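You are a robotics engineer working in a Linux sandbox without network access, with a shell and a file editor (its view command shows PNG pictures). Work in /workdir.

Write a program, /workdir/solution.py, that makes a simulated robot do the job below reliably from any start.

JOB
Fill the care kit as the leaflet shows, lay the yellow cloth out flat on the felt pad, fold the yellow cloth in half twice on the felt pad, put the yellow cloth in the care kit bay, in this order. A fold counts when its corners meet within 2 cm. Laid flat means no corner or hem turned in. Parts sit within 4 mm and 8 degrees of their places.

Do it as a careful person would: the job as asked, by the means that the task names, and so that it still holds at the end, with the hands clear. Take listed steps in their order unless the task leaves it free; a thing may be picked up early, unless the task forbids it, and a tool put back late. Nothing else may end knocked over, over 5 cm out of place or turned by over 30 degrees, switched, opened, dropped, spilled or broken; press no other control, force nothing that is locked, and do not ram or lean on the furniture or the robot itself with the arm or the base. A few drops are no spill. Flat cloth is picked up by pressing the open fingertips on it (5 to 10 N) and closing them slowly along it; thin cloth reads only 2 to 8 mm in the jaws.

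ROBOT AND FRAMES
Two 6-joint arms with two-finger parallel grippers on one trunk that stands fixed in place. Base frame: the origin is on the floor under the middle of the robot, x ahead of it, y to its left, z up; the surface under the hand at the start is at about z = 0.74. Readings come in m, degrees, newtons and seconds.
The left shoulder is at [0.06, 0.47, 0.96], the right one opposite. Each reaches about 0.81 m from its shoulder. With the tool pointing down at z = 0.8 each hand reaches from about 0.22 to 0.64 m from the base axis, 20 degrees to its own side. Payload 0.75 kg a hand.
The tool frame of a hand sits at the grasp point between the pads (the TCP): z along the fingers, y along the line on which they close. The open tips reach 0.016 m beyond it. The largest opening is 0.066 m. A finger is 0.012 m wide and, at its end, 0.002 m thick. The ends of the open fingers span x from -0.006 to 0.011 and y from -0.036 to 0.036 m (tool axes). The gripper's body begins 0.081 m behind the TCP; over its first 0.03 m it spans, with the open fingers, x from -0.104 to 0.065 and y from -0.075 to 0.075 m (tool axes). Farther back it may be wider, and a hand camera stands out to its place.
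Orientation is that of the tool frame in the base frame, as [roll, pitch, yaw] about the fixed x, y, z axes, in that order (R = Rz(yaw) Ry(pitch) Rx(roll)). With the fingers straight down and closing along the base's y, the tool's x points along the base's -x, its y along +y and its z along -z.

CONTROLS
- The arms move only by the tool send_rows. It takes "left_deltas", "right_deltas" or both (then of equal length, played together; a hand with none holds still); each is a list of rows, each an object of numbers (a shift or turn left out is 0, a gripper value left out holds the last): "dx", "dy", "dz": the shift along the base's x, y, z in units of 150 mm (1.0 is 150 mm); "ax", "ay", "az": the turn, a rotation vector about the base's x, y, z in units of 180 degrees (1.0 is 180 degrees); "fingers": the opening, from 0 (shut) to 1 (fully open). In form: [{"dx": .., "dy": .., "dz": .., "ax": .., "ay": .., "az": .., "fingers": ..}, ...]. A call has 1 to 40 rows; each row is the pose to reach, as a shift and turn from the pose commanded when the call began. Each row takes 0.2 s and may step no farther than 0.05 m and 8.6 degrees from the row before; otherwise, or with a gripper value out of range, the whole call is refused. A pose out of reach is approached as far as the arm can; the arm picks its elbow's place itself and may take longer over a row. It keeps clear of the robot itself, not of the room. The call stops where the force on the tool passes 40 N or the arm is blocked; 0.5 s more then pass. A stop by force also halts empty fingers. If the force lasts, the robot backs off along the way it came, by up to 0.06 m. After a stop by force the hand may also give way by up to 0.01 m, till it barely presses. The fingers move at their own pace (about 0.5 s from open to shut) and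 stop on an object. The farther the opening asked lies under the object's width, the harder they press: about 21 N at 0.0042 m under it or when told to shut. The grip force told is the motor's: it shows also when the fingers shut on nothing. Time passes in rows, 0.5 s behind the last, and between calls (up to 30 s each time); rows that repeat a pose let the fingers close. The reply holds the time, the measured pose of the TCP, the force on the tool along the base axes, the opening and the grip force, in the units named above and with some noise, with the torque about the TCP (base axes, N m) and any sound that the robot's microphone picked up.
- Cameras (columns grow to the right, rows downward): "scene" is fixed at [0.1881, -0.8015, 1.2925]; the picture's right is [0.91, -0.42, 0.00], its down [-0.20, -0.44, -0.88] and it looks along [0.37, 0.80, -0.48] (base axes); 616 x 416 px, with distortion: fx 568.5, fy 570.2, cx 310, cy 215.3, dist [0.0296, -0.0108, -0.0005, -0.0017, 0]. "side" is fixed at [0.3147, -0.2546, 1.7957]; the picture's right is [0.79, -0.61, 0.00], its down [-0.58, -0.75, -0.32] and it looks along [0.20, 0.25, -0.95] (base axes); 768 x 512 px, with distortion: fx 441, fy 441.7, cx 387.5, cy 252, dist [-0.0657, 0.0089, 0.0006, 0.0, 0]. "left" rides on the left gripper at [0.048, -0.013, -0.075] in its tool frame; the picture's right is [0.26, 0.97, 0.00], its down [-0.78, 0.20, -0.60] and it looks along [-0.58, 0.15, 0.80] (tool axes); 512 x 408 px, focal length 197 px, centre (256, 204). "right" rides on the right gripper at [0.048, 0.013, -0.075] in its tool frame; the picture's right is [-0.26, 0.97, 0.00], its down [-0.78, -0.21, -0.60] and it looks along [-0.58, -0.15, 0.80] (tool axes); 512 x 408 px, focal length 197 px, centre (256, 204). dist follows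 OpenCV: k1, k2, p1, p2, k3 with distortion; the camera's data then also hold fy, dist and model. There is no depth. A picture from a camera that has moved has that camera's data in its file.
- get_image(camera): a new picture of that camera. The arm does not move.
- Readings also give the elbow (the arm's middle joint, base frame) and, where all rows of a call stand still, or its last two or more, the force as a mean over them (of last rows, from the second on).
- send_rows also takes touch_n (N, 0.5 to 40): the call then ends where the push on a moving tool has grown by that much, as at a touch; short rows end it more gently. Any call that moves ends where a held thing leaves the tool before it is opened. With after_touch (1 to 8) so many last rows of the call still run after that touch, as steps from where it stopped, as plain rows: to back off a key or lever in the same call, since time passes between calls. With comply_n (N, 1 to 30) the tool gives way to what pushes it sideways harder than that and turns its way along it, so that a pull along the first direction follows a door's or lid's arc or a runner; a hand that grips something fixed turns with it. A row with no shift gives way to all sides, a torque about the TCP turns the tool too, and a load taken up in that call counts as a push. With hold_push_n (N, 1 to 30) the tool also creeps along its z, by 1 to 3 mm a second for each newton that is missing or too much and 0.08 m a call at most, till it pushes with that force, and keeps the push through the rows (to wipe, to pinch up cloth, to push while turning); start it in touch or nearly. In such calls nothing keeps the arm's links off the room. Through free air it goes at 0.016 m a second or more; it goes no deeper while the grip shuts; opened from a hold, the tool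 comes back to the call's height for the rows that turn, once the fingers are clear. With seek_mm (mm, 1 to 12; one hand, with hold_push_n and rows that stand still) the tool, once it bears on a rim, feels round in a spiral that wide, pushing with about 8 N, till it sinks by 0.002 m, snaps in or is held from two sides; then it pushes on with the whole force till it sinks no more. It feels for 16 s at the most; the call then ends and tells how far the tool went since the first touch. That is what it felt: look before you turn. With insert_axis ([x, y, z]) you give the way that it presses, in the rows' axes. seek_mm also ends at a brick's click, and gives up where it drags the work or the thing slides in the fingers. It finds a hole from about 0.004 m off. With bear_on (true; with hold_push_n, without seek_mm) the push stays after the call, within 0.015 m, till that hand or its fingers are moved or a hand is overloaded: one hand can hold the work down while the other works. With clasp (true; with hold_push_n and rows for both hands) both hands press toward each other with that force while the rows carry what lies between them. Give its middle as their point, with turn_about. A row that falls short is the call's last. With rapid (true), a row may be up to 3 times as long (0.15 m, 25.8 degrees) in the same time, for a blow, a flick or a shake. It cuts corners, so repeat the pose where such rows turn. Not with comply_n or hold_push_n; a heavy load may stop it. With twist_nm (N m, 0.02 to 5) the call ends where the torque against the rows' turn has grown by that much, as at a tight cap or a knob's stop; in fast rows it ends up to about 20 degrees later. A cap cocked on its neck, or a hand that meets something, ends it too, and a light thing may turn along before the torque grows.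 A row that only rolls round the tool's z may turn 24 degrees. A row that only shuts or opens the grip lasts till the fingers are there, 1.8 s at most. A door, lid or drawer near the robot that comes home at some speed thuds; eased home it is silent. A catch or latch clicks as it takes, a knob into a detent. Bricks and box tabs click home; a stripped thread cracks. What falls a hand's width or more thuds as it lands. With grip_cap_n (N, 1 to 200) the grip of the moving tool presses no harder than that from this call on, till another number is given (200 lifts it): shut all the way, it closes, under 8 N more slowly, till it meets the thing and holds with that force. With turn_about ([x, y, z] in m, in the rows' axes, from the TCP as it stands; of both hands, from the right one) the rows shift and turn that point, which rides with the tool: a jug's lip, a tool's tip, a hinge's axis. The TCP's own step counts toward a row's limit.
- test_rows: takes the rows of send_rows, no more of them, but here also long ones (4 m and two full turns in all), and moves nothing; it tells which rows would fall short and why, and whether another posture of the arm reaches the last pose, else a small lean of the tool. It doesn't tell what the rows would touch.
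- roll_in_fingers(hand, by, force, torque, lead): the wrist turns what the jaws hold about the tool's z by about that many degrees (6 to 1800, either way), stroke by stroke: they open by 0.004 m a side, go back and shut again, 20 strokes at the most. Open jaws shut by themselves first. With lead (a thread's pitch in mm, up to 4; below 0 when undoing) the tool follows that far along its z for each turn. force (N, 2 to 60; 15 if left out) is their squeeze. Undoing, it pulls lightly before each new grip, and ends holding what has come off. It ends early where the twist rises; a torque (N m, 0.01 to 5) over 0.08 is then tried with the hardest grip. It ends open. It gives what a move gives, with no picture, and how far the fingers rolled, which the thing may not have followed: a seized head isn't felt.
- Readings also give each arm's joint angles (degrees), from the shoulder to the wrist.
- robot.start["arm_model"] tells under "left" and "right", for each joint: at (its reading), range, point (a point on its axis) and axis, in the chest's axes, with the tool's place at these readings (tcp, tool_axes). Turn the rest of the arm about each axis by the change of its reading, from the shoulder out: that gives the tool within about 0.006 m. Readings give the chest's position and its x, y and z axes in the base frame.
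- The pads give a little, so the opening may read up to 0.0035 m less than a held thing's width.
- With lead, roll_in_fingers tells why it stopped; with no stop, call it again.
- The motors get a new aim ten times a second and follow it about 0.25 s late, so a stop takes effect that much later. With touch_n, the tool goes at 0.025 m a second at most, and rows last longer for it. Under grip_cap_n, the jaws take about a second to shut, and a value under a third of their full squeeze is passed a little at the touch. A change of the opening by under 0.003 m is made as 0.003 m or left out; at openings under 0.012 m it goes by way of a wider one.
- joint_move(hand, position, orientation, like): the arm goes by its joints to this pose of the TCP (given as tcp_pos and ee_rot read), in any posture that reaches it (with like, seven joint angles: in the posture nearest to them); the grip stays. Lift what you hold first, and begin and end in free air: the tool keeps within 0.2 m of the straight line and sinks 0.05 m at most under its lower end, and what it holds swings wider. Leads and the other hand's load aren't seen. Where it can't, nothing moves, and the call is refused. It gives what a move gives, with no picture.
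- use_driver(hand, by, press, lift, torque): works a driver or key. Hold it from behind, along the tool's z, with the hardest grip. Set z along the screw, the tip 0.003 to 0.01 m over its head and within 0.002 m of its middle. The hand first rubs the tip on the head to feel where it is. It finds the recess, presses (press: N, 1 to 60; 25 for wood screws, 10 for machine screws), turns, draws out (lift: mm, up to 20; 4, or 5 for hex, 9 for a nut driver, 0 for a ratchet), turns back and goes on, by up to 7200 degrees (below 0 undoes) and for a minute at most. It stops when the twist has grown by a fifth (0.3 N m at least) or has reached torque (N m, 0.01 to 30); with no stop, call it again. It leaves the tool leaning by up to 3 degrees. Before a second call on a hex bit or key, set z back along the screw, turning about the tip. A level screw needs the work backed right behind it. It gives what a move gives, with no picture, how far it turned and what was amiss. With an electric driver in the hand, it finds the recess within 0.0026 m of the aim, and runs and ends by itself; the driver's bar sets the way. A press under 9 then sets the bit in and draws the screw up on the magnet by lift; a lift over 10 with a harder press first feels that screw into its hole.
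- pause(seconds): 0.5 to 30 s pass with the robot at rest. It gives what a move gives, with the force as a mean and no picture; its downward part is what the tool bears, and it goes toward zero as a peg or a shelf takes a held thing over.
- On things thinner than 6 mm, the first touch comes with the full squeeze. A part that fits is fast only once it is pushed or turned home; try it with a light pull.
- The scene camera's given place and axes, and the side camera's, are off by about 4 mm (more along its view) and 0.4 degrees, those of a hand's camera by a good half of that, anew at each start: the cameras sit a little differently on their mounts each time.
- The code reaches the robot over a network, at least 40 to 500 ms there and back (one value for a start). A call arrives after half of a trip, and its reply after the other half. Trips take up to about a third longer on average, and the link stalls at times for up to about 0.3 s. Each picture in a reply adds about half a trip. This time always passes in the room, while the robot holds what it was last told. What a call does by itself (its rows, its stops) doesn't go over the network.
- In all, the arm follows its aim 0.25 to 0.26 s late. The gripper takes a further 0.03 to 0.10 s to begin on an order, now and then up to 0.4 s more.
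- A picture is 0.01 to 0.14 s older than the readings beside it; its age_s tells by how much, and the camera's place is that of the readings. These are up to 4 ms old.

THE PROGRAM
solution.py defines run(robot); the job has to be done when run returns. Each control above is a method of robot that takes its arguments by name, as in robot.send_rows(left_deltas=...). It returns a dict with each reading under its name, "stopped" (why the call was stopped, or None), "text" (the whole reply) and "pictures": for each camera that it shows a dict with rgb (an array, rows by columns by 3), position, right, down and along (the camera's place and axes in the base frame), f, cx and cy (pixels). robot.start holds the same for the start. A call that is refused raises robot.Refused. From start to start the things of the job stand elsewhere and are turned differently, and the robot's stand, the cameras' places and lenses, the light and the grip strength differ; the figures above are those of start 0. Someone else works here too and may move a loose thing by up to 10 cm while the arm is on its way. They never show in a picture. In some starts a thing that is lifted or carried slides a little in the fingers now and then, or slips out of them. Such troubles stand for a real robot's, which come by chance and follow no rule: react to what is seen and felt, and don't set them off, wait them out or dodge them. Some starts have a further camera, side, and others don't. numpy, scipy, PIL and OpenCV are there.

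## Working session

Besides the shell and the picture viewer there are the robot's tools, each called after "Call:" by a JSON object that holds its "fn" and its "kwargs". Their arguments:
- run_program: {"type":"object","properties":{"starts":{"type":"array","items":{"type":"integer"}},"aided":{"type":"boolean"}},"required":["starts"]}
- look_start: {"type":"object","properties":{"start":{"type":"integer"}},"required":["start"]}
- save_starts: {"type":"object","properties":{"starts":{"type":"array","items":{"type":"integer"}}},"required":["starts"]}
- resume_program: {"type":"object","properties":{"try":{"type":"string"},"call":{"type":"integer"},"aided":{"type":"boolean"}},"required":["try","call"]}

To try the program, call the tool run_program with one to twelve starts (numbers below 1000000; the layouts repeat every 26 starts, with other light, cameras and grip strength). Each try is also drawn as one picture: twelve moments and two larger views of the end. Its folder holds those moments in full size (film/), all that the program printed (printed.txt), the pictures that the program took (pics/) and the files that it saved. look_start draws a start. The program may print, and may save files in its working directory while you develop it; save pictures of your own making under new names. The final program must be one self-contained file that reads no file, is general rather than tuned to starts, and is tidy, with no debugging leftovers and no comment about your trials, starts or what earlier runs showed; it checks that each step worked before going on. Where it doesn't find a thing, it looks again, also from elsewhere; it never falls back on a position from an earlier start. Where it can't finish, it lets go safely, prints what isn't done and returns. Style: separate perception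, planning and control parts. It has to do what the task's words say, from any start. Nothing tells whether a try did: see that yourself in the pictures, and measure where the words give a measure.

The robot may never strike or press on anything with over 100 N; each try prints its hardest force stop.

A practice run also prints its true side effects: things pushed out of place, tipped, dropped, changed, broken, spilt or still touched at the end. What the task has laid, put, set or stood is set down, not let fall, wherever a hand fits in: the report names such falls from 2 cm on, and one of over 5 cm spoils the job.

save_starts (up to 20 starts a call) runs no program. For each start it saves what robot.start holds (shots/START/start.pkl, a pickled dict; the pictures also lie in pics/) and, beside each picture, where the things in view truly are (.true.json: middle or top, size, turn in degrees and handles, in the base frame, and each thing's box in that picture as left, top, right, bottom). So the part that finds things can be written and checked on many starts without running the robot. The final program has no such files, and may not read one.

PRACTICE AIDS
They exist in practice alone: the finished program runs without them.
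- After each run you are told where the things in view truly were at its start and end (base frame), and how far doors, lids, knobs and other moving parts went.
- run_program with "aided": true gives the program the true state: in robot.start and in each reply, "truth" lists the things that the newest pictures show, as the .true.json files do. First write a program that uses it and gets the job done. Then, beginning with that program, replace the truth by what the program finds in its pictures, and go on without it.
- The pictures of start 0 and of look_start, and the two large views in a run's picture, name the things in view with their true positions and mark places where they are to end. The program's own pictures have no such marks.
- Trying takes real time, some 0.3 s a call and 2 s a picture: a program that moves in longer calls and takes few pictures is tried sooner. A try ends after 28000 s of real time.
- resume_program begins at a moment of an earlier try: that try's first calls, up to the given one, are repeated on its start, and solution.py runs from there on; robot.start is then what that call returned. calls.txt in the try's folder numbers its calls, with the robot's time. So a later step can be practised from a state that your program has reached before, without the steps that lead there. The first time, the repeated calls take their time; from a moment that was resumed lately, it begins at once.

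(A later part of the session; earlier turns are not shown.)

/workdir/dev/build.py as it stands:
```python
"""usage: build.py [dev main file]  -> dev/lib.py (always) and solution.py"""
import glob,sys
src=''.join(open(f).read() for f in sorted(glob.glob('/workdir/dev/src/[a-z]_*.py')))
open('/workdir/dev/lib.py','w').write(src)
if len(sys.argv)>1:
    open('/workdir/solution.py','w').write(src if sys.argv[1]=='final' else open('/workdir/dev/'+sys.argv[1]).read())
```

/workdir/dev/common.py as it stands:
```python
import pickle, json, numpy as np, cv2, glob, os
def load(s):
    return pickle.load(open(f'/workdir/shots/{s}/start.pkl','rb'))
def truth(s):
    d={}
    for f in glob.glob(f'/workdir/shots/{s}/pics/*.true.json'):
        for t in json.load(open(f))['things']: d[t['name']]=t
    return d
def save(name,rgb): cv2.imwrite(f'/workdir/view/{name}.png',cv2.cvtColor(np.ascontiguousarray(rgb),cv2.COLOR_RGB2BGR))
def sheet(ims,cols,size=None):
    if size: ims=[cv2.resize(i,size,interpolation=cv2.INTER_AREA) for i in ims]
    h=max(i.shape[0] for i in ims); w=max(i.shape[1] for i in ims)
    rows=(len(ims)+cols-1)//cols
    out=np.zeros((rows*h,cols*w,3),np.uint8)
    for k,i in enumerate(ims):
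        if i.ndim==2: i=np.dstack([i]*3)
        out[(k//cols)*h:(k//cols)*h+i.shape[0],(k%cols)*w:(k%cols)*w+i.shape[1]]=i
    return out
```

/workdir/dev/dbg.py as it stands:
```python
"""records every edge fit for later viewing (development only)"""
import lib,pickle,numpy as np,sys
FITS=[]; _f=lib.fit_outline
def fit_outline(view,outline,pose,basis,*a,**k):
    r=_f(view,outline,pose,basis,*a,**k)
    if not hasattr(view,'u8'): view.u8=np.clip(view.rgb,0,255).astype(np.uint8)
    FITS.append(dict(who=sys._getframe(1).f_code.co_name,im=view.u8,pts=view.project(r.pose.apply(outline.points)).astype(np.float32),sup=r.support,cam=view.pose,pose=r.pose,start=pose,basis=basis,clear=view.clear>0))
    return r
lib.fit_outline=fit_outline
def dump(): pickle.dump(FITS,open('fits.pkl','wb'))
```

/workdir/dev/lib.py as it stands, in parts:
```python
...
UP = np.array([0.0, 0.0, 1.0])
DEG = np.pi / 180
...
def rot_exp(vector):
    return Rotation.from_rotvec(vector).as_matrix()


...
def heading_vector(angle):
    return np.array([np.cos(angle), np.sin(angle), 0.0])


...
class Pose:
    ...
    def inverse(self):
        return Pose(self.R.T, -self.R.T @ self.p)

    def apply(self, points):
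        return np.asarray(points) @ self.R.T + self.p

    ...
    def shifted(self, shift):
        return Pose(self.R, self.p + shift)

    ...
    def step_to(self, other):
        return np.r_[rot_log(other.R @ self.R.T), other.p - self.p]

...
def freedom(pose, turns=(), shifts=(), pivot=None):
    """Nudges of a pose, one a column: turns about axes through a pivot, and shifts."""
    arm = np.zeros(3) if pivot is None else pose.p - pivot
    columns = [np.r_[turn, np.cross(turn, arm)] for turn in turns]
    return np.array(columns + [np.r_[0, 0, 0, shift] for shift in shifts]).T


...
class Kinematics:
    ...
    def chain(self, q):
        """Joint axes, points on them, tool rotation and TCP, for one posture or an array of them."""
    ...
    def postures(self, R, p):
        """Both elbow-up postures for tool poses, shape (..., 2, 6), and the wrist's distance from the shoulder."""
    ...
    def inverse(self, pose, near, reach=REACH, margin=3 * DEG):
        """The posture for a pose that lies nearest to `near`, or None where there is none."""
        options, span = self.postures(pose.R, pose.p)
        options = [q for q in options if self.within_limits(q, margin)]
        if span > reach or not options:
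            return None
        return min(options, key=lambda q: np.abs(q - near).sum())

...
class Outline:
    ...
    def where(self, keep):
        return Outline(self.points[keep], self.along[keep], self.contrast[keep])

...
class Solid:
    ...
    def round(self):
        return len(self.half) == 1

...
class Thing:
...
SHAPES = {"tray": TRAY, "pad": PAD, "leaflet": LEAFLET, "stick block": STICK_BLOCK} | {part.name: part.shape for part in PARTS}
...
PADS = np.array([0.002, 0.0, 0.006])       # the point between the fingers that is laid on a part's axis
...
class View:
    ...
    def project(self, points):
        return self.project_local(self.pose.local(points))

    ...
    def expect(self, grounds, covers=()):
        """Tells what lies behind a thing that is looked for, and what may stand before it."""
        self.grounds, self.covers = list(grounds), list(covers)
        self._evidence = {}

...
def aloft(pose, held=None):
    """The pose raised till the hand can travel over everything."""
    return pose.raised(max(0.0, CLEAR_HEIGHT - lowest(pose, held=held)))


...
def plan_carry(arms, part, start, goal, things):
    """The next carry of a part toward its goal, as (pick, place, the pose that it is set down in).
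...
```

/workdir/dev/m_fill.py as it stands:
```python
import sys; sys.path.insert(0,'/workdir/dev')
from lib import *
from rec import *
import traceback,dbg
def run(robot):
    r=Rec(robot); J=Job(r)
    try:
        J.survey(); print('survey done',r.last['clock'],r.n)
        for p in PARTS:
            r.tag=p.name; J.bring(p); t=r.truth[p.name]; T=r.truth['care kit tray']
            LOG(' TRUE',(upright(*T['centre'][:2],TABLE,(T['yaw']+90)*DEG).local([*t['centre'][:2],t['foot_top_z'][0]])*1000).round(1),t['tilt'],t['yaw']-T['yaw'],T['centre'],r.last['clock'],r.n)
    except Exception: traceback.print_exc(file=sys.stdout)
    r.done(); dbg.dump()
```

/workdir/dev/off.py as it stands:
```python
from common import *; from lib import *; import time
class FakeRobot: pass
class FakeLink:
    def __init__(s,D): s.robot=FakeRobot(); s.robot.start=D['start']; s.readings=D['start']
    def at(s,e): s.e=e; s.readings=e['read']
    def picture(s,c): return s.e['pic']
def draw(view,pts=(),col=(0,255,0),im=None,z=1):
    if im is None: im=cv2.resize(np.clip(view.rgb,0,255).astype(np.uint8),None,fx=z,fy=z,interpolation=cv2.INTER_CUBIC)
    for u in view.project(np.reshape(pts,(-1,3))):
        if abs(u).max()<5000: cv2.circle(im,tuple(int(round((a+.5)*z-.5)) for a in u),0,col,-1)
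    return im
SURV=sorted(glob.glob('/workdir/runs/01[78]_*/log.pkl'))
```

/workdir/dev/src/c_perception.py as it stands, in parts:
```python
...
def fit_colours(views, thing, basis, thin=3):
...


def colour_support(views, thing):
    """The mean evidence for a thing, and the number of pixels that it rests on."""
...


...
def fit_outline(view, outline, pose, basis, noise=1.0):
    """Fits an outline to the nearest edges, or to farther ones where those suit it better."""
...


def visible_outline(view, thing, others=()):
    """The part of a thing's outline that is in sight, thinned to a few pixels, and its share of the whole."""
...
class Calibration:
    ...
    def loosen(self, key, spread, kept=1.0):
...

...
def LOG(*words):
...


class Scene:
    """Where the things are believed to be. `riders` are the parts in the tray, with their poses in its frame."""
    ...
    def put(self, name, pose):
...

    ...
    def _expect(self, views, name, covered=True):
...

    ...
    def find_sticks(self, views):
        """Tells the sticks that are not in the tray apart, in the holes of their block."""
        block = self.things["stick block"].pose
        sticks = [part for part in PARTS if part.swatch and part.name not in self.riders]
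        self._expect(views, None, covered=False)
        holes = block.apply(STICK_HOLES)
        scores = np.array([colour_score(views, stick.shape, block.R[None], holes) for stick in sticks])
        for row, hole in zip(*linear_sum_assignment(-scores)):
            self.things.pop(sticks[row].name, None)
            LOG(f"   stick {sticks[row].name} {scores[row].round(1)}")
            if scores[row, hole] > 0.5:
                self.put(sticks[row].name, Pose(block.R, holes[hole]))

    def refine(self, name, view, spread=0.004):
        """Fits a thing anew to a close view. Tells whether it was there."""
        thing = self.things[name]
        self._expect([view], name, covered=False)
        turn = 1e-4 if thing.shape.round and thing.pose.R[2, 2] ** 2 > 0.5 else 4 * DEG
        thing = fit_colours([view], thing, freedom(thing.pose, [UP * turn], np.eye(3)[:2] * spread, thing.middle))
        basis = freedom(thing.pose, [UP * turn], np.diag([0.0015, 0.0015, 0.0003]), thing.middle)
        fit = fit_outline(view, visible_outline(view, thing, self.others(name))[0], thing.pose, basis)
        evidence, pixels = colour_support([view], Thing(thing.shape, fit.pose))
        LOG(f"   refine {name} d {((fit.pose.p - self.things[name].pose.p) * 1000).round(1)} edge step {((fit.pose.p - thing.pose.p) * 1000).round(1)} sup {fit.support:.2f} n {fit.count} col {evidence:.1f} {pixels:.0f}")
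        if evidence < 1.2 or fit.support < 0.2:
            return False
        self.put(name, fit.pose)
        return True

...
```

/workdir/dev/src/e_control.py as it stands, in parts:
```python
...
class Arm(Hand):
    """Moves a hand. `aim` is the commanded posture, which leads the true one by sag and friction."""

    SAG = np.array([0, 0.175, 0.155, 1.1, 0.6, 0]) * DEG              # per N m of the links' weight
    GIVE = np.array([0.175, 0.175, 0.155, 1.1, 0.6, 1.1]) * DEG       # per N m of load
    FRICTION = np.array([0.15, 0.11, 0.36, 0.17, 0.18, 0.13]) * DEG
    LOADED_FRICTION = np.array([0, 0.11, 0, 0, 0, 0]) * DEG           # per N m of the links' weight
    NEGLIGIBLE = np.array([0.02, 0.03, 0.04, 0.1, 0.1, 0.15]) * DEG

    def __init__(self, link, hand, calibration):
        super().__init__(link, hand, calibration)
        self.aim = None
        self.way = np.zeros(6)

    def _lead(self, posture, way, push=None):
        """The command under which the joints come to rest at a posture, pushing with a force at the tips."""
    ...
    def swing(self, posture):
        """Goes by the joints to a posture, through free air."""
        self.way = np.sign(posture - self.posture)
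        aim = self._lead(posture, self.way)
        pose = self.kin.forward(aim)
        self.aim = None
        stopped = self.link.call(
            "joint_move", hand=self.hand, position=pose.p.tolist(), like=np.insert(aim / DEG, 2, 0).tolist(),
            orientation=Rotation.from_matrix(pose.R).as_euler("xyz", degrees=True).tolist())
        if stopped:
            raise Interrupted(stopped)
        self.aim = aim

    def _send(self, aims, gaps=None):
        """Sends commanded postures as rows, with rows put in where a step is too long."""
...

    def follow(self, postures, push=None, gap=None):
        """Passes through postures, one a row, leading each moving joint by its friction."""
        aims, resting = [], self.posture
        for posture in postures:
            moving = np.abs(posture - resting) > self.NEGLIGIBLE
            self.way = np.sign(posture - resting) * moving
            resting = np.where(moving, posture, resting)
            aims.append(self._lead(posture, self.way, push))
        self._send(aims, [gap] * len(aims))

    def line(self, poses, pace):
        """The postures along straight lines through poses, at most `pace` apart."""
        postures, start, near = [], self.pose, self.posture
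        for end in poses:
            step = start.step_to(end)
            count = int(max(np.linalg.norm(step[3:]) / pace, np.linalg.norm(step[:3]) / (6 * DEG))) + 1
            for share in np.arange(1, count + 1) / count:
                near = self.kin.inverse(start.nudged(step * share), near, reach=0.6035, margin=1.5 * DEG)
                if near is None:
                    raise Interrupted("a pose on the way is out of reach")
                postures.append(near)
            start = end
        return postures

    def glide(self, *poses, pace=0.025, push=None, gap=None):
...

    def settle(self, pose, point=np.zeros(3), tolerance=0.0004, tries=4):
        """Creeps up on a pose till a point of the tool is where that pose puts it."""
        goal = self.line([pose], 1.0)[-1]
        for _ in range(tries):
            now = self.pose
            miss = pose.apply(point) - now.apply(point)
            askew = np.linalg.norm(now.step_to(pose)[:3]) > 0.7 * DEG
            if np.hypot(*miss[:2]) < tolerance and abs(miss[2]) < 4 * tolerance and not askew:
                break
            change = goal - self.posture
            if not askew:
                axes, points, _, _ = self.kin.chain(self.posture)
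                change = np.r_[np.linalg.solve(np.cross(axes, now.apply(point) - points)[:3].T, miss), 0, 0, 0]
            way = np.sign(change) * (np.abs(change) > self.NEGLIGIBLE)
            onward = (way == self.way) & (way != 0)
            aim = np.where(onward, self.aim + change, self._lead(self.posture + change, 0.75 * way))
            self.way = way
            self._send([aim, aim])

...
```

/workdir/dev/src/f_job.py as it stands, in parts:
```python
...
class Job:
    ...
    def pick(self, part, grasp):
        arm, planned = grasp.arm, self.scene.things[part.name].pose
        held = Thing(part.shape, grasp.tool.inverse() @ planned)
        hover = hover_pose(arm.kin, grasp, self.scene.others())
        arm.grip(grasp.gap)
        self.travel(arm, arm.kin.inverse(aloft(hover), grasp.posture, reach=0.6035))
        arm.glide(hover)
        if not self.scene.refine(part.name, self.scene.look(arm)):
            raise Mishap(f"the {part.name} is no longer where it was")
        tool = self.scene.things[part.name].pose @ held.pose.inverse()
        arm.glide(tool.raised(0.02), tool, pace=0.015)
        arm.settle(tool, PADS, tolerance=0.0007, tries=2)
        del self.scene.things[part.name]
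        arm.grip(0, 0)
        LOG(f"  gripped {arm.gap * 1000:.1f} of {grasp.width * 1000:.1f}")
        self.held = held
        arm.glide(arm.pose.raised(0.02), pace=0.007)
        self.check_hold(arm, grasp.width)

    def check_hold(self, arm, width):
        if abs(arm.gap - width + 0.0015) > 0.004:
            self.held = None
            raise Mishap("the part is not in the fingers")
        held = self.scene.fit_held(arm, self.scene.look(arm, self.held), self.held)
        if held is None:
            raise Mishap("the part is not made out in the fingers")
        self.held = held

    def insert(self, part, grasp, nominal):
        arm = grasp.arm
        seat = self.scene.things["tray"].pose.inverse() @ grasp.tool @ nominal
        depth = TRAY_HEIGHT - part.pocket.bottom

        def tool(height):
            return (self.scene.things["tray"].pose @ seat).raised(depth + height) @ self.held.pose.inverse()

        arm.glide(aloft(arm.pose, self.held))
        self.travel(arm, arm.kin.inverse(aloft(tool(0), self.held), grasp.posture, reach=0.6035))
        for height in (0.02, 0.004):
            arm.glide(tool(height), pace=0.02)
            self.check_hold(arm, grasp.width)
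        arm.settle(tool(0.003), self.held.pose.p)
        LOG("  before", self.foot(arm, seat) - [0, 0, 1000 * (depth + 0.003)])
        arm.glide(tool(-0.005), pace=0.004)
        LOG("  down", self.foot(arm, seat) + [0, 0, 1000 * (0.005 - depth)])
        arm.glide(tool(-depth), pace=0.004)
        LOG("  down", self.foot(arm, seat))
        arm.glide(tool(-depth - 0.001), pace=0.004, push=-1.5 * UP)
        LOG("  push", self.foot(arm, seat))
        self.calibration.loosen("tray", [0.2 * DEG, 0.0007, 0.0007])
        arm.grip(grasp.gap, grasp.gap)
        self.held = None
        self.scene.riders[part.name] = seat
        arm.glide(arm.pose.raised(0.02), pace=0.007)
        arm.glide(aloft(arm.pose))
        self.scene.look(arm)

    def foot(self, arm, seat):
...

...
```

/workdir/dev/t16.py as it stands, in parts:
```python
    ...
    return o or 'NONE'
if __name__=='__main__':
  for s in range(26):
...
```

```bash
cd /workdir/dev; python - <<'EOF'
p='src/e_control.py'; s=open(p).read()
s=s.replace("NEGLIGIBLE = np.array([0.02, 0.03, 0.04, 0.1, 0.1, 0.15])","NEGLIGIBLE = np.array([0.04, 0.05, 0.06, 0.15, 0.15, 0.2])")
s=s.replace("        self.way = np.zeros(6)\n","")
s=s.replace('''        self.way = np.sign(posture - self.posture)
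        aim = self._lead(posture, self.way)
''','''        aim = self._lead(posture, np.sign(posture - self.posture))
''')
a=s.index('    def follow('); b=s.index('    def line(')
s=s[:a]+'''    def follow(self, postures, push=None, gap=None):
        """Passes through postures, one a row. Each moving joint is led by its friction, and eased at the end."""
        aims, resting = [], self.posture
        for posture in postures:
            moving = np.abs(posture - resting) > self.NEGLIGIBLE
            aims.append(self._lead(posture, np.sign(posture - resting) * moving, push))
            resting = np.where(moving, posture, resting)
        aims += [aims[-1]] + ([self._lead(resting, 0)] if push is None else [])
        self._send(aims, [gap] * len(aims))

'''+s[b:]
a=s.index('    def settle(')
s=s[:a]+'''    def settle(self, pose, point, tolerance=0.0006, tries=3):
        """Edges up on a pose, by the three big joints, till a point of the tool is where that pose puts it."""
        for _ in range(tries):
            now = self.pose.apply(point)
            miss = pose.apply(point) - now
            if np.hypot(*miss[:2]) < tolerance and abs(miss[2]) < 2.5 * tolerance:
                break
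            axes, points, _, _ = self.kin.chain(self.posture)
            levers = np.vstack([np.cross(axes, now - points)[:3].T, 0.02 * np.eye(3)])
            change = np.linalg.lstsq(levers, np.r_[miss, 0, 0, 0], rcond=None)[0]
            self.follow([self.posture + np.r_[change, 0, 0, 0]])

    def grip(self, gap):
        """Sets the opening, with the arm at ease."""
        self._send([self._lead(self.posture, 0)] * 2, [None, gap])
'''
open(p,'w').write(s)

p='src/c_perception.py'; s=open(p).read()
a=s.index('    def refine(')
s=s[:a]+'''    def refine(self, name, view):
        """Fits a thing anew to a close view. Tells whether it was there."""
        thing, others = self.things[name], self.others(name)
        self._expect([view], name, covered=False)
        turn = 1e-4 if thing.shape.round and thing.pose.R[2, 2] ** 2 > 0.5 else 3 * DEG
        basis = freedom(thing.pose, [UP * turn], np.diag([0.003, 0.003, 0.0003]), thing.middle)
        fits = [fit_outline(view, visible_outline(view, start, others)[0], start.pose, basis)
                for start in (thing, fit_colours([view], thing, basis[:, :3] * 1.5))]
        fit = max(fits, key=lambda fit: fit.support)
        evidence, pixels = colour_support([view], Thing(thing.shape, fit.pose))
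        LOG(f"   refine {[(round(float(f.support), 2), ((f.pose.p - thing.pose.p) * 1000).round(1).tolist()) for f in fits]} n {fit.count} col {evidence:.1f} {pixels:.0f}")
        if evidence < 0.8 or fit.support < 0.3:
            return False
        self.put(name, fit.pose)
        return True

    def fit_held(self, tool, view, held):
        """How a part sits in the fingers, or None if it isn't made out there."""
        x, y, z = tool.R.T
        pose, fits = tool @ held.pose, []
        for turn, shift in ((1 * DEG, 0.001), (5 * DEG, 0.004)):
            basis = freedom(pose, [y * turn, x * 0.6 * DEG, z * 0.6 * DEG], [x * shift, z * shift, y * 0.0005], tool.apply(PADS))
            fits.append(fit_outline(view, visible_outline(view, Thing(held.shape, pose))[0], pose, basis, noise=1.5))
        LOG(f"   held {[(round(float(f.support), 2), (held.pose.step_to(tool.inverse() @ f.pose) * [57, 57, 57, 1000, 1000, 1000]).round(1).tolist()) for f in fits]} n {fits[0].count}")
        fit = fits[int(fits[1].support > fits[0].support + 0.08)]
        return Thing(held.shape, tool.inverse() @ fit.pose) if fit.support > 0.2 else None
'''
s=s.replace("if scores[row, hole] > 0.5:","if scores[row, hole] > -1:")
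open(p,'w').write(s)

p='src/f_job.py'; s=open(p).read()
s=s.replace('''        arm.settle(tool, PADS, tolerance=0.0007, tries=2)
        del self.scene.things[part.name]
        arm.grip(0, 0)
''','''        arm.settle(tool, PADS, tolerance=0.0008, tries=2)
        arm.grip(0)
        miss = tool.step_to(arm.pose)
        miss = np.r_[(tool.R.T @ miss[:3]) * [1, 1, 0], (tool.R.T @ miss[3:]) * [1, 0, 1]]
        held = Thing(part.shape, Pose(rot_exp(miss[:3]), miss[3:]).inverse() @ held.pose)
        del self.scene.things[part.name]
''')
s=s.replace("fit_held(arm, self","fit_held(arm.pose, self")
a=s.index('        for height in (0.02, 0.004)'); b=s.index('        self.calibration.loosen("tray"')
s=s[:a]+'''        arm.glide(tool(0.02))
        self.check_hold(arm, grasp.width)
        for attempt in range(9):
            arm.glide(tool(0.004), pace=0.01)
            self.check_hold(arm, grasp.width)
            aside = 0.0013 * heading_vector(2.4 * attempt) * (attempt > 1)
            arm.settle(tool(0.003).shifted(aside), self.held.pose.p)
            LOG("  before", self.foot(arm, seat) - [0, 0, 1000 * depth])
            arm.glide(tool(-0.0055).shifted(aside), pace=0.004)
            LOG("  down", self.foot(arm, seat) - [0, 0, 1000 * depth])
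            if self.foot(arm, seat)[2] < 1000 * depth - 2:
                arm.glide(tool(-depth - 0.0005), pace=0.004)
                LOG("  floor", self.foot(arm, seat))
                if self.foot(arm, seat)[2] < 3.5:
                    break
'''+s[b:]
s=s.replace("arm.grip(grasp.gap, grasp.gap)","arm.grip(grasp.gap)")
open(p,'w').write(s)
EOF
cat >> dbg.py <<'EOF'
CASES=[]
def name_of(shape): return [n for n,s in lib.SHAPES.items() if s is shape][0]
def pack(view): return dict(rgb=view.rgb.astype(np.float16),cam=view.pose,clear=view.clear>0)
_r=lib.Scene.refine; _h=lib.Scene.fit_held
def refine(s,name,view,*a,**k):
    c=dict(kind='refine',name=name,things={n:t.pose for n,t in s.things.items()},**pack(view)); r=_r(s,name,view,*a,**k); c['out']=s.things[name].pose if name in s.things else None; CASES.append(c); return r
def fit_held(s,tool,view,held):
    r=_h(s,tool,view,held); CASES.append(dict(kind='held',name=name_of(held.shape),tool=tool,held=held.pose,out=r and r.pose,things={n:t.pose for n,t in s.things.items()},**pack(view))); return r
lib.Scene.refine=refine; lib.Scene.fit_held=fit_held
def dump(): pickle.dump(FITS,open('fits.pkl','wb')); pickle.dump(CASES,open('cases.pkl','wb'))
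EOF
python build.py m_fill.py; python -c "import lib,dbg"
```

```text
(no output)
```

Call:
{"fn": "run_program", "kwargs": {"starts": [15,17,6,25], "aided": true}}

```text
start 15: the program ran to its end; ended at 219 s after 156 calls; force stops 0; side effects: ck cork is still touched; picture: runs/023_start15/film.png
truly, at the start (base frame, m): care kit tray middle [0.506, -0.164, 0.753], turned -83.0 degrees; small oil bottle middle [0.733, -0.343, 0.783], turned -102.0 degrees; beeswax tin middle [0.756, -0.414, 0.752], turned -106.0 degrees; round wax dauber middle [0.609, -0.354, 0.776], turned -126.0 degrees; cork rubbing block middle [0.535, -0.439, 0.756], turned -114.0 degrees; cream filler stick middle [0.466, -0.368, 0.774], turned -88.0 degrees; orange filler stick middle [0.506, -0.317, 0.774], turned -88.0 degrees; red filler stick middle [0.508, -0.367, 0.774], turned -88.0 degrees; black filler stick middle [0.464, -0.318, 0.774], turned -88.0 degrees; yellow cloth middle [0.54, 0.19, 0.763], its own corners [[0.505, 0.179, 0.744], [0.56, 0.109, 0.744], [0.48, 0.16, 0.769], [0.612, 0.282, 0.748]], 20% lying open; felt pad top [0.555, 0.165, 0.743], turned -90.0 degrees; care kit bay top [0.452, -0.17, 0.746], turned -83.0 degrees
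truly, at the end (base frame, m): care kit tray middle [0.506, -0.164, 0.753], turned -83.0 degrees; small oil bottle middle [0.615, -0.089, 0.795], turned -79.0 degrees; beeswax tin middle [0.62, -0.149, 0.769], turned -45.0 degrees; round wax dauber middle [0.627, -0.21, 0.788], turned -111.0 degrees; cork rubbing block middle [0.576, -0.208, 0.779], turned -84.0 degrees; cream filler stick middle [0.466, -0.368, 0.774], turned -88.0 degrees; orange filler stick middle [0.506, -0.317, 0.774], turned -88.0 degrees; red filler stick middle [0.508, -0.367, 0.774], turned -88.0 degrees; black filler stick middle [0.464, -0.318, 0.774], turned -88.0 degrees; yellow cloth middle [0.54, 0.19, 0.763], its own corners [[0.505, 0.179, 0.744], [0.56, 0.109, 0.744], [0.48, 0.16, 0.769], [0.612, 0.282, 0.748]], 20% lying open; felt pad top [0.555, 0.165, 0.743], turned -90.0 degrees; care kit bay top [0.452, -0.17, 0.746], turned -83.0 degrees; wax stick block middle [0.486, -0.343, 0.749], turned -88.0 degrees; leaflet middle [0.856, 0.107, 0.873], turned -92.0 degrees
survey done 54.4 44
Traceback (most recent call last):
  File "solution.py", line 10, in run
    r.tag=p.name; J.bring(p); t=r.truth[p.name]; T=r.truth['care kit tray']
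                  ~~~~~~~^^^
  File "/workdir/dev/lib.py", line 1513, in bring
    self.insert(part, place, pick.tool.inverse() @ start)
    ~~~~~~~~~~~^^^^^^^^^^^^^^^^^^^^^^^^^^^^^^^^^^^^^^^^^^
  File "/workdir/dev/lib.py", line 1492, in insert
    arm.glide(tool(-depth - 0.0005), pace=0.004)
    ~~~~~~~~~^^^^^^^^^^^^^^^^^^^^^^^^^^^^^^^^^^^
  File "/workdir/dev/lib.py", line 1349, in glide
    self.follow(self.line(poses, pace), push, gap)
                ~~~~~~~~~^^^^^^^^^^^^^
  File "/workdir/dev/lib.py", line 1343, in line
    raise Interrupted("a pose on the way is out of reach")
lib.Interrupted: a pose on the way is out of reach
real 264 sim 218.6 calls 156 pics 38

start 17: the program ran to its end; ended at 197 s after 147 calls; force stops 0; side effects: ck cream is still touched; picture: runs/023_start17/film.png
truly, at the start (base frame, m): care kit tray middle [0.528, -0.158, 0.753], turned -97.0 degrees; small oil bottle middle [0.71, -0.352, 0.783], turned -119.0 degrees; beeswax tin middle [0.655, -0.426, 0.752], turned -109.0 degrees; round wax dauber middle [0.542, -0.326, 0.776], turned -91.0 degrees; cork rubbing block middle [0.59, -0.444, 0.756], turned -100.0 degrees; cream filler stick middle [0.435, -0.408, 0.774], turned -88.0 degrees; orange filler stick middle [0.475, -0.357, 0.774], turned -88.0 degrees; red filler stick middle [0.477, -0.407, 0.774], turned -88.0 degrees; black filler stick middle [0.433, -0.358, 0.774], turned -88.0 degrees; yellow cloth middle [0.54, 0.19, 0.763], its own corners [[0.505, 0.179, 0.744], [0.56, 0.109, 0.744], [0.48, 0.16, 0.769], [0.612, 0.282, 0.748]], 20% lying open; felt pad top [0.555, 0.165, 0.743], turned -90.0 degrees; care kit bay top [0.474, -0.152, 0.746], turned -97.0 degrees
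truly, at the end (base frame, m): care kit tray middle [0.528, -0.158, 0.753], turned -97.0 degrees; small oil bottle middle [0.649, -0.111, 0.795], turned -103.0 degrees; beeswax tin middle [0.643, -0.171, 0.769], turned -85.0 degrees; round wax dauber middle [0.635, -0.232, 0.788], turned -87.0 degrees; cork rubbing block middle [0.585, -0.223, 0.768], turned -96.0 degrees; cream filler stick middle [0.434, -0.407, 0.881], turned -88.0 degrees; orange filler stick middle [0.475, -0.357, 0.774], turned -88.0 degrees; red filler stick middle [0.477, -0.407, 0.774], turned -88.0 degrees; black filler stick middle [0.433, -0.358, 0.774], turned -88.0 degrees; yellow cloth middle [0.54, 0.19, 0.763], its own corners [[0.505, 0.179, 0.744], [0.56, 0.109, 0.744], [0.48, 0.16, 0.769], [0.612, 0.282, 0.748]], 20% lying open; felt pad top [0.555, 0.165, 0.743], turned -90.0 degrees; care kit bay top [0.474, -0.152, 0.746], turned -97.0 degrees; wax stick block middle [0.455, -0.382, 0.749], turned -88.0 degrees
survey done 50.5 44
Traceback (most recent call last):
  File "solution.py", line 10, in run
    r.tag=p.name; J.bring(p); t=r.truth[p.name]; T=r.truth['care kit tray']
                  ~~~~~~~^^^
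  File "/workdir/dev/lib.py", line 1513, in bring
    self.insert(part, place, pick.tool.inverse() @ start)
    ~~~~~~~~~~~^^^^^^^^^^^^^^^^^^^^^^^^^^^^^^^^^^^^^^^^^^
  File "/workdir/dev/lib.py", line 1480, in insert
    self.travel(arm, arm.kin.inverse(aloft(tool(0), self.held), grasp.posture, reach=0.6035))
    ~~~~~~~~~~~^^^^^^^^^^^^^^^^^^^^^^^^^^^^^^^^^^^^^^^^^^^^^^^^^^^^^^^^^^^^^^^^^^^^^^^^^^^^^^
  File "/workdir/dev/lib.py", line 1399, in travel
    arm.swing(stop)
    ~~~~~~~~~^^^^^^
  File "/workdir/dev/lib.py", line 1295, in swing
    stopped = self.link.call(
  File "/workdir/dev/lib.py", line 1261, in call
    self.readings = getattr(self.robot, control)(**arguments)
                    ~~~~~~~~~~~~~~~~~~~~~~~~~~~~^^^^^^^^^^^^^
  File "/workdir/dev/rec.py", line 13, in g
    s.n+=1; r=f(**kw); s._t(r)
              ~^^^^^^
Refused: it found no way there; nothing moved
real 227 sim 196.9 calls 147 pics 37

start 6: the program ran to its end; ended at 252 s after 155 calls; force stops 0; side effects: ck cream is still touched; picture: runs/023_start6/film.png
truly, at the start (base frame, m): care kit tray middle [0.545, -0.154, 0.753], turned -90.0 degrees; small oil bottle middle [0.753, -0.283, 0.783], turned -113.0 degrees; beeswax tin middle [0.691, -0.365, 0.752], turned -61.0 degrees; round wax dauber middle [0.595, -0.332, 0.776], turned -106.0 degrees; cork rubbing block middle [0.56, -0.396, 0.756], turned -77.0 degrees; cream filler stick middle [0.454, -0.367, 0.774], turned -66.0 degrees; orange filler stick middle [0.472, -0.304, 0.774], turned -66.0 degrees; red filler stick middle [0.492, -0.349, 0.774], turned -66.0 degrees; black filler stick middle [0.434, -0.321, 0.774], turned -66.0 degrees; yellow cloth middle [0.539, 0.19, 0.763], its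 own corners [[0.505, 0.179, 0.744], [0.56, 0.109, 0.744], [0.48, 0.16, 0.769], [0.612, 0.282, 0.748]], 20% lying open; felt pad top [0.555, 0.165, 0.743], turned -90.0 degrees; care kit bay top [0.491, -0.154, 0.746], turned -90.0 degrees; wax stick block middle [0.463, -0.335, 0.749], turned -66.0 degrees
truly, at the end (base frame, m): care kit tray middle [0.545, -0.155, 0.753], turned -90.0 degrees; small oil bottle middle [0.66, -0.094, 0.795], turned -99.0 degrees; beeswax tin middle [0.66, -0.154, 0.769], turned -83.0 degrees; round wax dauber middle [0.66, -0.216, 0.788], turned -78.0 degrees; cork rubbing block middle [0.609, -0.21, 0.768], turned -91.0 degrees; cream filler stick middle [0.453, -0.366, 0.878], turned -65.0 degrees; orange filler stick middle [0.472, -0.304, 0.774], turned -66.0 degrees; red filler stick middle [0.492, -0.35, 0.774], turned -66.0 degrees; black filler stick middle [0.434, -0.321, 0.774], turned -66.0 degrees; yellow cloth middle [0.539, 0.19, 0.763], its own corners [[0.505, 0.179, 0.744], [0.56, 0.109, 0.744], [0.48, 0.16, 0.769], [0.612, 0.282, 0.748]], 20% lying open; felt pad top [0.555, 0.165, 0.743], turned -90.0 degrees; care kit bay top [0.491, -0.154, 0.746], turned -90.0 degrees; wax stick block middle [0.463, -0.335, 0.749], turned -66.0 degrees
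survey done 62.5 44
Traceback (most recent call last):
  File "solution.py", line 10, in run
    r.tag=p.name; J.bring(p); t=r.truth[p.name]; T=r.truth['care kit tray']
                  ~~~~~~~^^^
  File "/workdir/dev/lib.py", line 1513, in bring
    self.insert(part, place, pick.tool.inverse() @ start)
    ~~~~~~~~~~~^^^^^^^^^^^^^^^^^^^^^^^^^^^^^^^^^^^^^^^^^^
  File "/workdir/dev/lib.py", line 1480, in insert
    self.travel(arm, arm.kin.inverse(aloft(tool(0), self.held), grasp.posture, reach=0.6035))
    ~~~~~~~~~~~^^^^^^^^^^^^^^^^^^^^^^^^^^^^^^^^^^^^^^^^^^^^^^^^^^^^^^^^^^^^^^^^^^^^^^^^^^^^^^
  File "/workdir/dev/lib.py", line 1399, in travel
    arm.swing(stop)
    ~~~~~~~~~^^^^^^
  File "/workdir/dev/lib.py", line 1295, in swing
    stopped = self.link.call(
  File "/workdir/dev/lib.py", line 1261, in call
    self.readings = getattr(self.robot, control)(**arguments)
                    ~~~~~~~~~~~~~~~~~~~~~~~~~~~~^^^^^^^^^^^^^
  File "/workdir/dev/rec.py", line 13, in g
    s.n+=1; r=f(**kw); s._t(r)
              ~^^^^^^
Refused: it found no way there; nothing moved
real 278 sim 250.9 calls 155 pics 39

start 25: the program ran to its end; ended at 376 s after 279 calls; force stops 0; side effects: none; picture: runs/023_start25/film.png
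truly, at the start (base frame, m): care kit tray middle [0.537, -0.162, 0.753], turned -84.0 degrees; small oil bottle middle [0.746, -0.329, 0.783], turned -100.0 degrees; beeswax tin middle [0.732, -0.41, 0.752], turned -94.0 degrees; round wax dauber middle [0.62, -0.337, 0.776], turned -84.0 degrees; cork rubbing block middle [0.548, -0.354, 0.756], turned -117.0 degrees; cream filler stick middle [0.429, -0.4, 0.774], turned -88.0 degrees; orange filler stick middle [0.469, -0.348, 0.774], turned -88.0 degrees; red filler stick middle [0.471, -0.398, 0.774], turned -88.0 degrees; black filler stick middle [0.427, -0.35, 0.774], turned -88.0 degrees; yellow cloth middle [0.54, 0.19, 0.763], its own corners [[0.505, 0.179, 0.744], [0.56, 0.109, 0.744], [0.48, 0.16, 0.769], [0.612, 0.282, 0.748]], 20% lying open; felt pad top [0.555, 0.165, 0.743], turned -90.0 degrees; care kit bay top [0.483, -0.168, 0.746], turned -84.0 degrees
truly, at the end (base frame, m): care kit tray middle [0.537, -0.162, 0.753], turned -84.0 degrees; small oil bottle middle [0.645, -0.089, 0.795], turned -81.0 degrees; beeswax tin middle [0.651, -0.149, 0.769], turned -68.0 degrees; round wax dauber middle [0.659, -0.21, 0.788], turned -72.0 degrees; cork rubbing block middle [0.606, -0.212, 0.768], turned -84.0 degrees; cream filler stick middle [0.597, -0.082, 0.78], turned -174.0 degrees; orange filler stick middle [0.6, -0.109, 0.78], turned -174.0 degrees; red filler stick middle [0.578, -0.137, 0.773], turned 7.0 degrees; black filler stick middle [0.605, -0.162, 0.78], turned -174.0 degrees; yellow cloth middle [0.54, 0.19, 0.763], its own corners [[0.505, 0.179, 0.744], [0.56, 0.109, 0.744], [0.48, 0.16, 0.769], [0.612, 0.282, 0.748]], 20% lying open; felt pad top [0.555, 0.165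, 0.743], turned -90.0 degrees; care kit bay top [0.483, -0.168, 0.746], turned -84.0 degrees; wax stick block middle [0.446, -0.374, 0.749], turned -88.0 degrees; leaflet middle [0.854, 0.075, 0.873], turned -90.0 degrees
survey done 51.4 44
real 462 sim 375.9 calls 279 pics 64
```

```bash
cd /workdir; f() { sed 's/np.float64//g' $1 | cut -c1-140; }; f runs/023_start15/log.txt | sed -n '/^round wax/,$p'; echo; f runs/023_start25/log.txt | sed -n '/^red fill/,/TRUE/p' | grep -v held | head -30; echo; for s in 17 6; do f runs/023_start$s/log.txt | sed -n '/^cream/,$p'; tail -2 runs/023_start$s/calls.txt | cut -c1-400; done; for s in 6 17 25; do grep -c before runs/023_start$s/log.txt; done
```

```text
round wax dauber ('right', 0, (20.0), (0.04)) 0.4 0.4 True
   reg right tray r0 sup 0.78 n 126 chi 0.4
   refine [(0.72, [0.2, 0.2, -0.1]), (0.71, [0.3, 0.2, -0.1])] n 57 col 3.9 2856
  gripped 23.0 of 24.4
   reg right tray r0 sup 0.68 n 57 chi 0.5
   held [(0.73, [0.1, 0.4, -0.0, 0.7, -0.3, 0.5]), (0.8, [0.2, 1.1, -0.1, 0.7, -0.3, 1.0])] n 62
   held [(0.73, [0.1, 0.1, -0.0, -0.6, -0.3, -0.5]), (0.75, [0.2, 0.3, -0.1, -0.6, -0.4, -0.4])] n 64
   held [(0.64, [0.1, 0.4, -0.0, 0.6, 0.0, 0.4]), (0.6, [0.0, 1.4, -0.0, 1.3, 0.1, 0.2])] n 53
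  before [-0.5 -0.   3.1]
  down [ 0.3 -0.6 -5.8]
  floor [ 0.5 -0.2  0.1]
   reg right tray r0 sup 0.80 n 215 chi 0.3
 TRUE [115.5 -58.4  12. ] 0 -27.0 [0.506, -0.164, 0.753] 158.3 112
cork rubbing block ('right', 0, (10.0), (0.028)) 0.5 2.9 True
   refine [(0.75, [-1.7, 3.7, 0.0]), (0.61, [-1.6, 3.6, 0.0])] n 58 col 4.6 3121
  gripped 27.0 of 28.0
   held [(0.81, [0.1, -1.4, -0.2, -0.9, 0.1, 0.8]), (0.79, [0.1, -2.1, -0.2, -1.3, 0.0, 1.3])] n 70
   held [(0.8, [-0.1, -0.6, 0.2, -0.4, -0.2, 0.0]), (0.74, [-0.1, -0.9, 0.2, -0.6, -0.2, 0.2])] n 66
   held [(0.73, [0.1, -0.0, -0.1, -0.1, 0.1, 0.3]), (0.8, [0.1, 0.2, -0.2, -0.2, 0.1, 1.0])] n 61
  before [-0.1 -0.5  3.1]
  down [ 0.8 -0.3 -2.5]
  floor [1.5 3.8 4.6]
   held [(0.39, [-0.0, 0.4, 0.3, 1.6, 0.8, 0.1]), (0.43, [0.0, 2.9, 0.3, 2.6, 0.6, -3.3])] n 35
  before [-0.4 -1.2  1.8]
  down [-0.6  0.  -6.8]
  floor [0.1 1.1 4. ]
   held [(0.44, [-0.1, 0.1, -0.0, 0.3, -0.3, -0.0]), (0.63, [-0.0, -14.7, -0.1, 0.4, -0.3, 3.9])] n 36
  before [-0.1 -0.8  2.7]
  down [ 2.8 -3.   3.9]
   held [(0.56, [-0.0, -0.5, -0.0, 0.2, 0.1, 0.3]), (0.66, [-0.0, -0.7, -0.0, 0.7, 0.1, -2.8])] n 46
  before [0.6 0.5 3.4]
  down [ 0.6  0.3 -4. ]
  floor [ 1.2 -0.8  6. ]
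   held [(0.45, [0.0, -0.2, -0.1, -0.7, -0.4, -0.4]), (0.56, [-0.0, -2.2, -0.1, -0.3, -0.3, -3.3])] n 34
  before [-1.2 -0.3  3.4]
  down [-0.1 -1.2 -3. ]

red filler stick ('right', 0, (25.0), (0.049)) 0.9 2.4 True
   reg right tray r0 sup 0.65 n 47 chi 1.2
   refine [(0.76, [1.5, -0.4, -0.0]), (0.72, [1.5, -0.3, -0.0])] n 31 col 3.1 1233
  gripped 12.9 of 14.0
  before [-0.2 -1.5  2.8]
  down [2.3 0.7 0.1]
  before [-0.1 -1.2  2. ]
  down [ 2.2  0.  -1.1]
  before [-0.5 -2.4  1.6]
  down [ 2.4 -1.3 -0.4]
  before [2.  0.9 4.8]
  down [ 2.7  1.6 -1.1]
  before [-1.6 -0.3  3.1]
  down [ 0.2  1.3 -1.2]
  before [ 1.5 -0.6  4.4]
  down [ 3.2  0.1 -0.8]
  before [-0.3  1.   3. ]
  down [ 2.5  1.2 -1. ]
  before [-0.2 -1.   1.6]
  down [0.1 0.5 0.3]
  before [ 1.4 -0.   3.5]
  down [ 3.3  1.9 -0.3]
   reg right tray r0 sup 0.75 n 234 chi 0.2
 TRUE [43.4 20.6 26. ] 90 91.0 [0.537, -0.162, 0.753] 342.4 255

cream filler stick ('right', 0, (45.0), (0.049)) 1.3 1.7 True
   refine [(0.78, [-1.3, -0.4, 0.1]), (0.56, [0.5, -0.7, -0.1])] n 40 col 3.4 2044
  gripped 13.2 of 14.0
   held [(0.72, [-0.1, 0.1, 0.2, -0.7, 0.6, -0.3]), (0.85, [-0.1, 7.4, 0.3, 4.0, 1.0, -4.1])] n 53
145 194.3 s get_image
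146 196.9 s send_rows
cream filler stick ('right', 0, (45.0), (0.049)) 1.6 1.6 True
   reg right tray r0 sup 0.77 n 167 chi 4.8
   refine [(0.75, [0.9, 1.0, 0.1]), (0.71, [1.6, 1.2, -0.1])] n 38 col 3.3 1824
  gripped 12.7 of 14.0
   reg right tray r0 sup 0.71 n 90 chi 1.4
   held [(0.73, [-0.1, -0.6, 0.1, -1.1, 0.2, 0.5]), (0.78, [-0.1, -0.7, 0.0, -1.4, 0.1, 1.0])] n 47
153 248.1 s get_image
154 250.9 s send_rows
6
4
17
```

```bash
cd /workdir/dev; cat > vc.py <<'EOF'
from off import *; import sys
class V(View):
    def __init__(s,c): s.pose=c['cam']; s.focal=np.array([197.,197]); s.centre=np.array([255.5,203.5]); s.rgb=c['rgb'].astype(np.float32); s.clear=c['clear'].astype(np.float32); s._likelihoods={}; s.expect([])
def cases(run): return pickle.load(open(glob.glob(f'/workdir/runs/{run}/cases.pkl')[0],'rb'))
def result(c): return None if c['out'] is None else c['out'] if c['kind']=='refine' else c['tool']@c['out']
def show(c,pose=None,S=400,tray=True,txt='',zoom=1.25):
    v=V(c); pose=pose or result(c) or c['tool']@c['held']; th=Thing(SHAPES[c['name']],pose); p=v.project(pose.apply(visible_outline(v,th)[0].points)); m=(p.min(0)+p.max(0))/2; r=max(np.ptp(p,axis=0))/2*zoom+8; k=S/(2*r)
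    im=cv2.warpAffine(np.clip(v.rgb,0,255).astype(np.uint8),np.float32([[k,0,S/2-k*m[0]],[0,k,S/2-k*m[1]]]),(S,S),flags=cv2.INTER_CUBIC)
    for u in (p-m)*k+S/2: cv2.circle(im,(int(round(u[0])),int(round(u[1]))),1,(255,0,255),-1)
    if tray:
        T=Thing(TRAY,c['things']['tray'])
        for u in (v.project(T.pose.apply(visible_outline(v,T,[th])[0].points))-m)*k+S/2: cv2.circle(im,(int(round(u[0])),int(round(u[1]))),1,(0,255,0),-1)
    cv2.putText(im,txt,(3,14),0,.5,(255,255,0),1); return im
if __name__=='__main__':
    ims=[]
    for a in sys.argv[1:]:
        run,name,idx=a.split(':'); C=[c for c in cases(run) if c['name'].startswith(name)]
        ims+=[show(C[int(i)],txt=f'{run} {i}',zoom=1.4) for i in idx.split(',')]
    save('a',sheet(ims,4))
EOF
python vc.py 023_start15:cork:1,3,4,5 023_start25:red:0,1,3,8; sed 's/np.float64//g' ../runs/023_start25/log.txt | sed -n '/^red fill/,/TRUE/p' | grep held | head -4
```

```text
   held [(0.66, [-0.0, -0.3, 0.0, -1.0, 0.1, -0.2]), (0.68, [0.1, -0.9, 0.0, -1.8, -0.0, 0.5])] n 35
   held [(0.58, [0.2, 0.2, -0.1, 0.1, -0.4, -0.2]), (0.6, [0.3, 0.1, -0.1, -0.0, -0.6, 1.1])] n 29
   held [(0.69, [-0.1, 0.5, 0.1, 1.1, 0.2, 0.1]), (0.67, [-0.1, 1.9, 0.1, 1.2, 0.2, 0.6])] n 36
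   held [(0.6, [-0.1, 0.7, 0.1, 1.0, 0.4, -0.4]), (0.7, [-0.1, 2.5, 0.1, 1.2, 0.3, 0.2])] n 32
```

View /workdir/view/a.png

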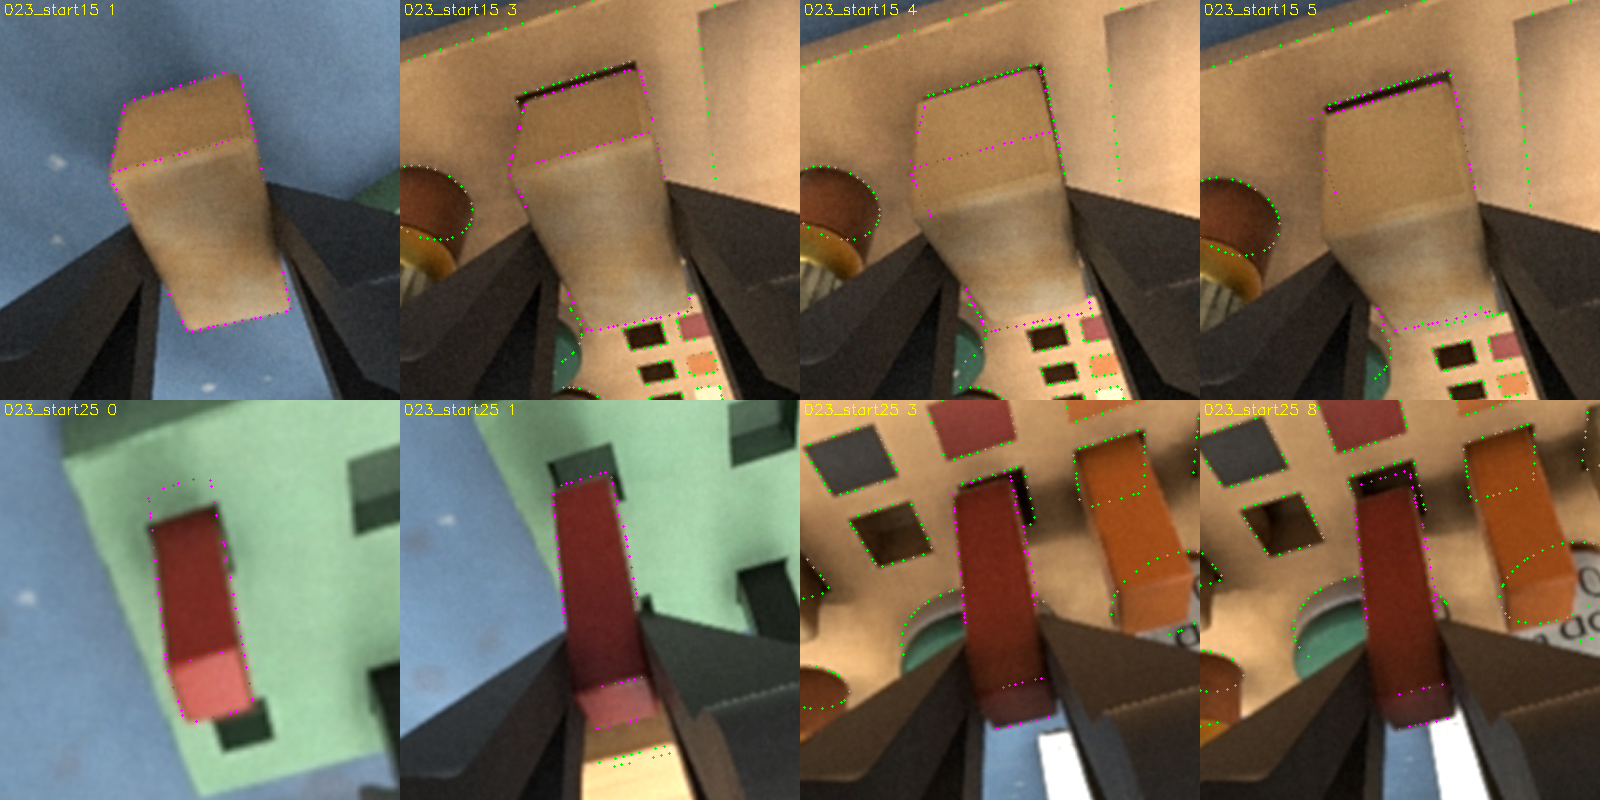

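```bash
cd /workdir/dev; cat > t21.py <<'EOF'
from vc import *
from t16 import arms
np.set_printoptions(linewidth=200,suppress=True,precision=1)
for s in(17,6):
    C=cases(f'023_start{s}'); c=[c for c in C if c['kind']=='refine'][-1]; th={n:Thing(SHAPES[n],p) for n,p in c['things'].items()}; p=PARTS[4]
    a,b,g=plan_carry(arms,p,th[p.name].pose,th['tray'].pose@p.seat,[t for n,t in th.items() if n!=p.name]); k=a.arm.kin
    held=Thing(p.shape,a.tool.inverse()@th[p.name].pose)
    for x in(a,b):
        P=aloft(x.tool,held); print(x.posture/DEG,k.inverse(P,x.posture,reach=.61)/DEG,k.postures(P.R,P.p)[1].round(4),P.p*1000)
    D=pickle.load(open(f'/workdir/runs/023_start{s}/log.pkl','rb')); print(D['log'][-1]['read']['right_joint angles'])
EOF
python t21.py
```

```text
[ 13.7  17.8 144.4  18.3 -27.8  -7.8] [ 13.7  -5.7 141.1  91.6  -8.4 -83.1] 0.2567 [ 434.4 -408.9  909.7]
[ 44.2  58.3  55.  -49.3  46.6  79.9] [ 44.2  49.8  51.2 -42.1  55.2  68.6] 0.5693 [602.9 -95.  909.7]
[12.5, 12.5, 0.0, 145.2, 27.0, -22.9, -12.0]
[  9.2  19.7 139.5 -26.4 -25.5  12.9] [  9.2  -1.7 136.4 -97.4 -11.1  86.3] 0.2791 [ 448.6 -368.6  909.7]
[ 43.8  58.7  54.2 -47.3  41.8  73.1] [ 43.8  50.2  50.4 -39.2  50.9  61.5] 0.5708 [608.2 -80.6 909.7]
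[9.3, 15.2, 0.0, 140.0, -26.4, -22.5, 13.0]
```

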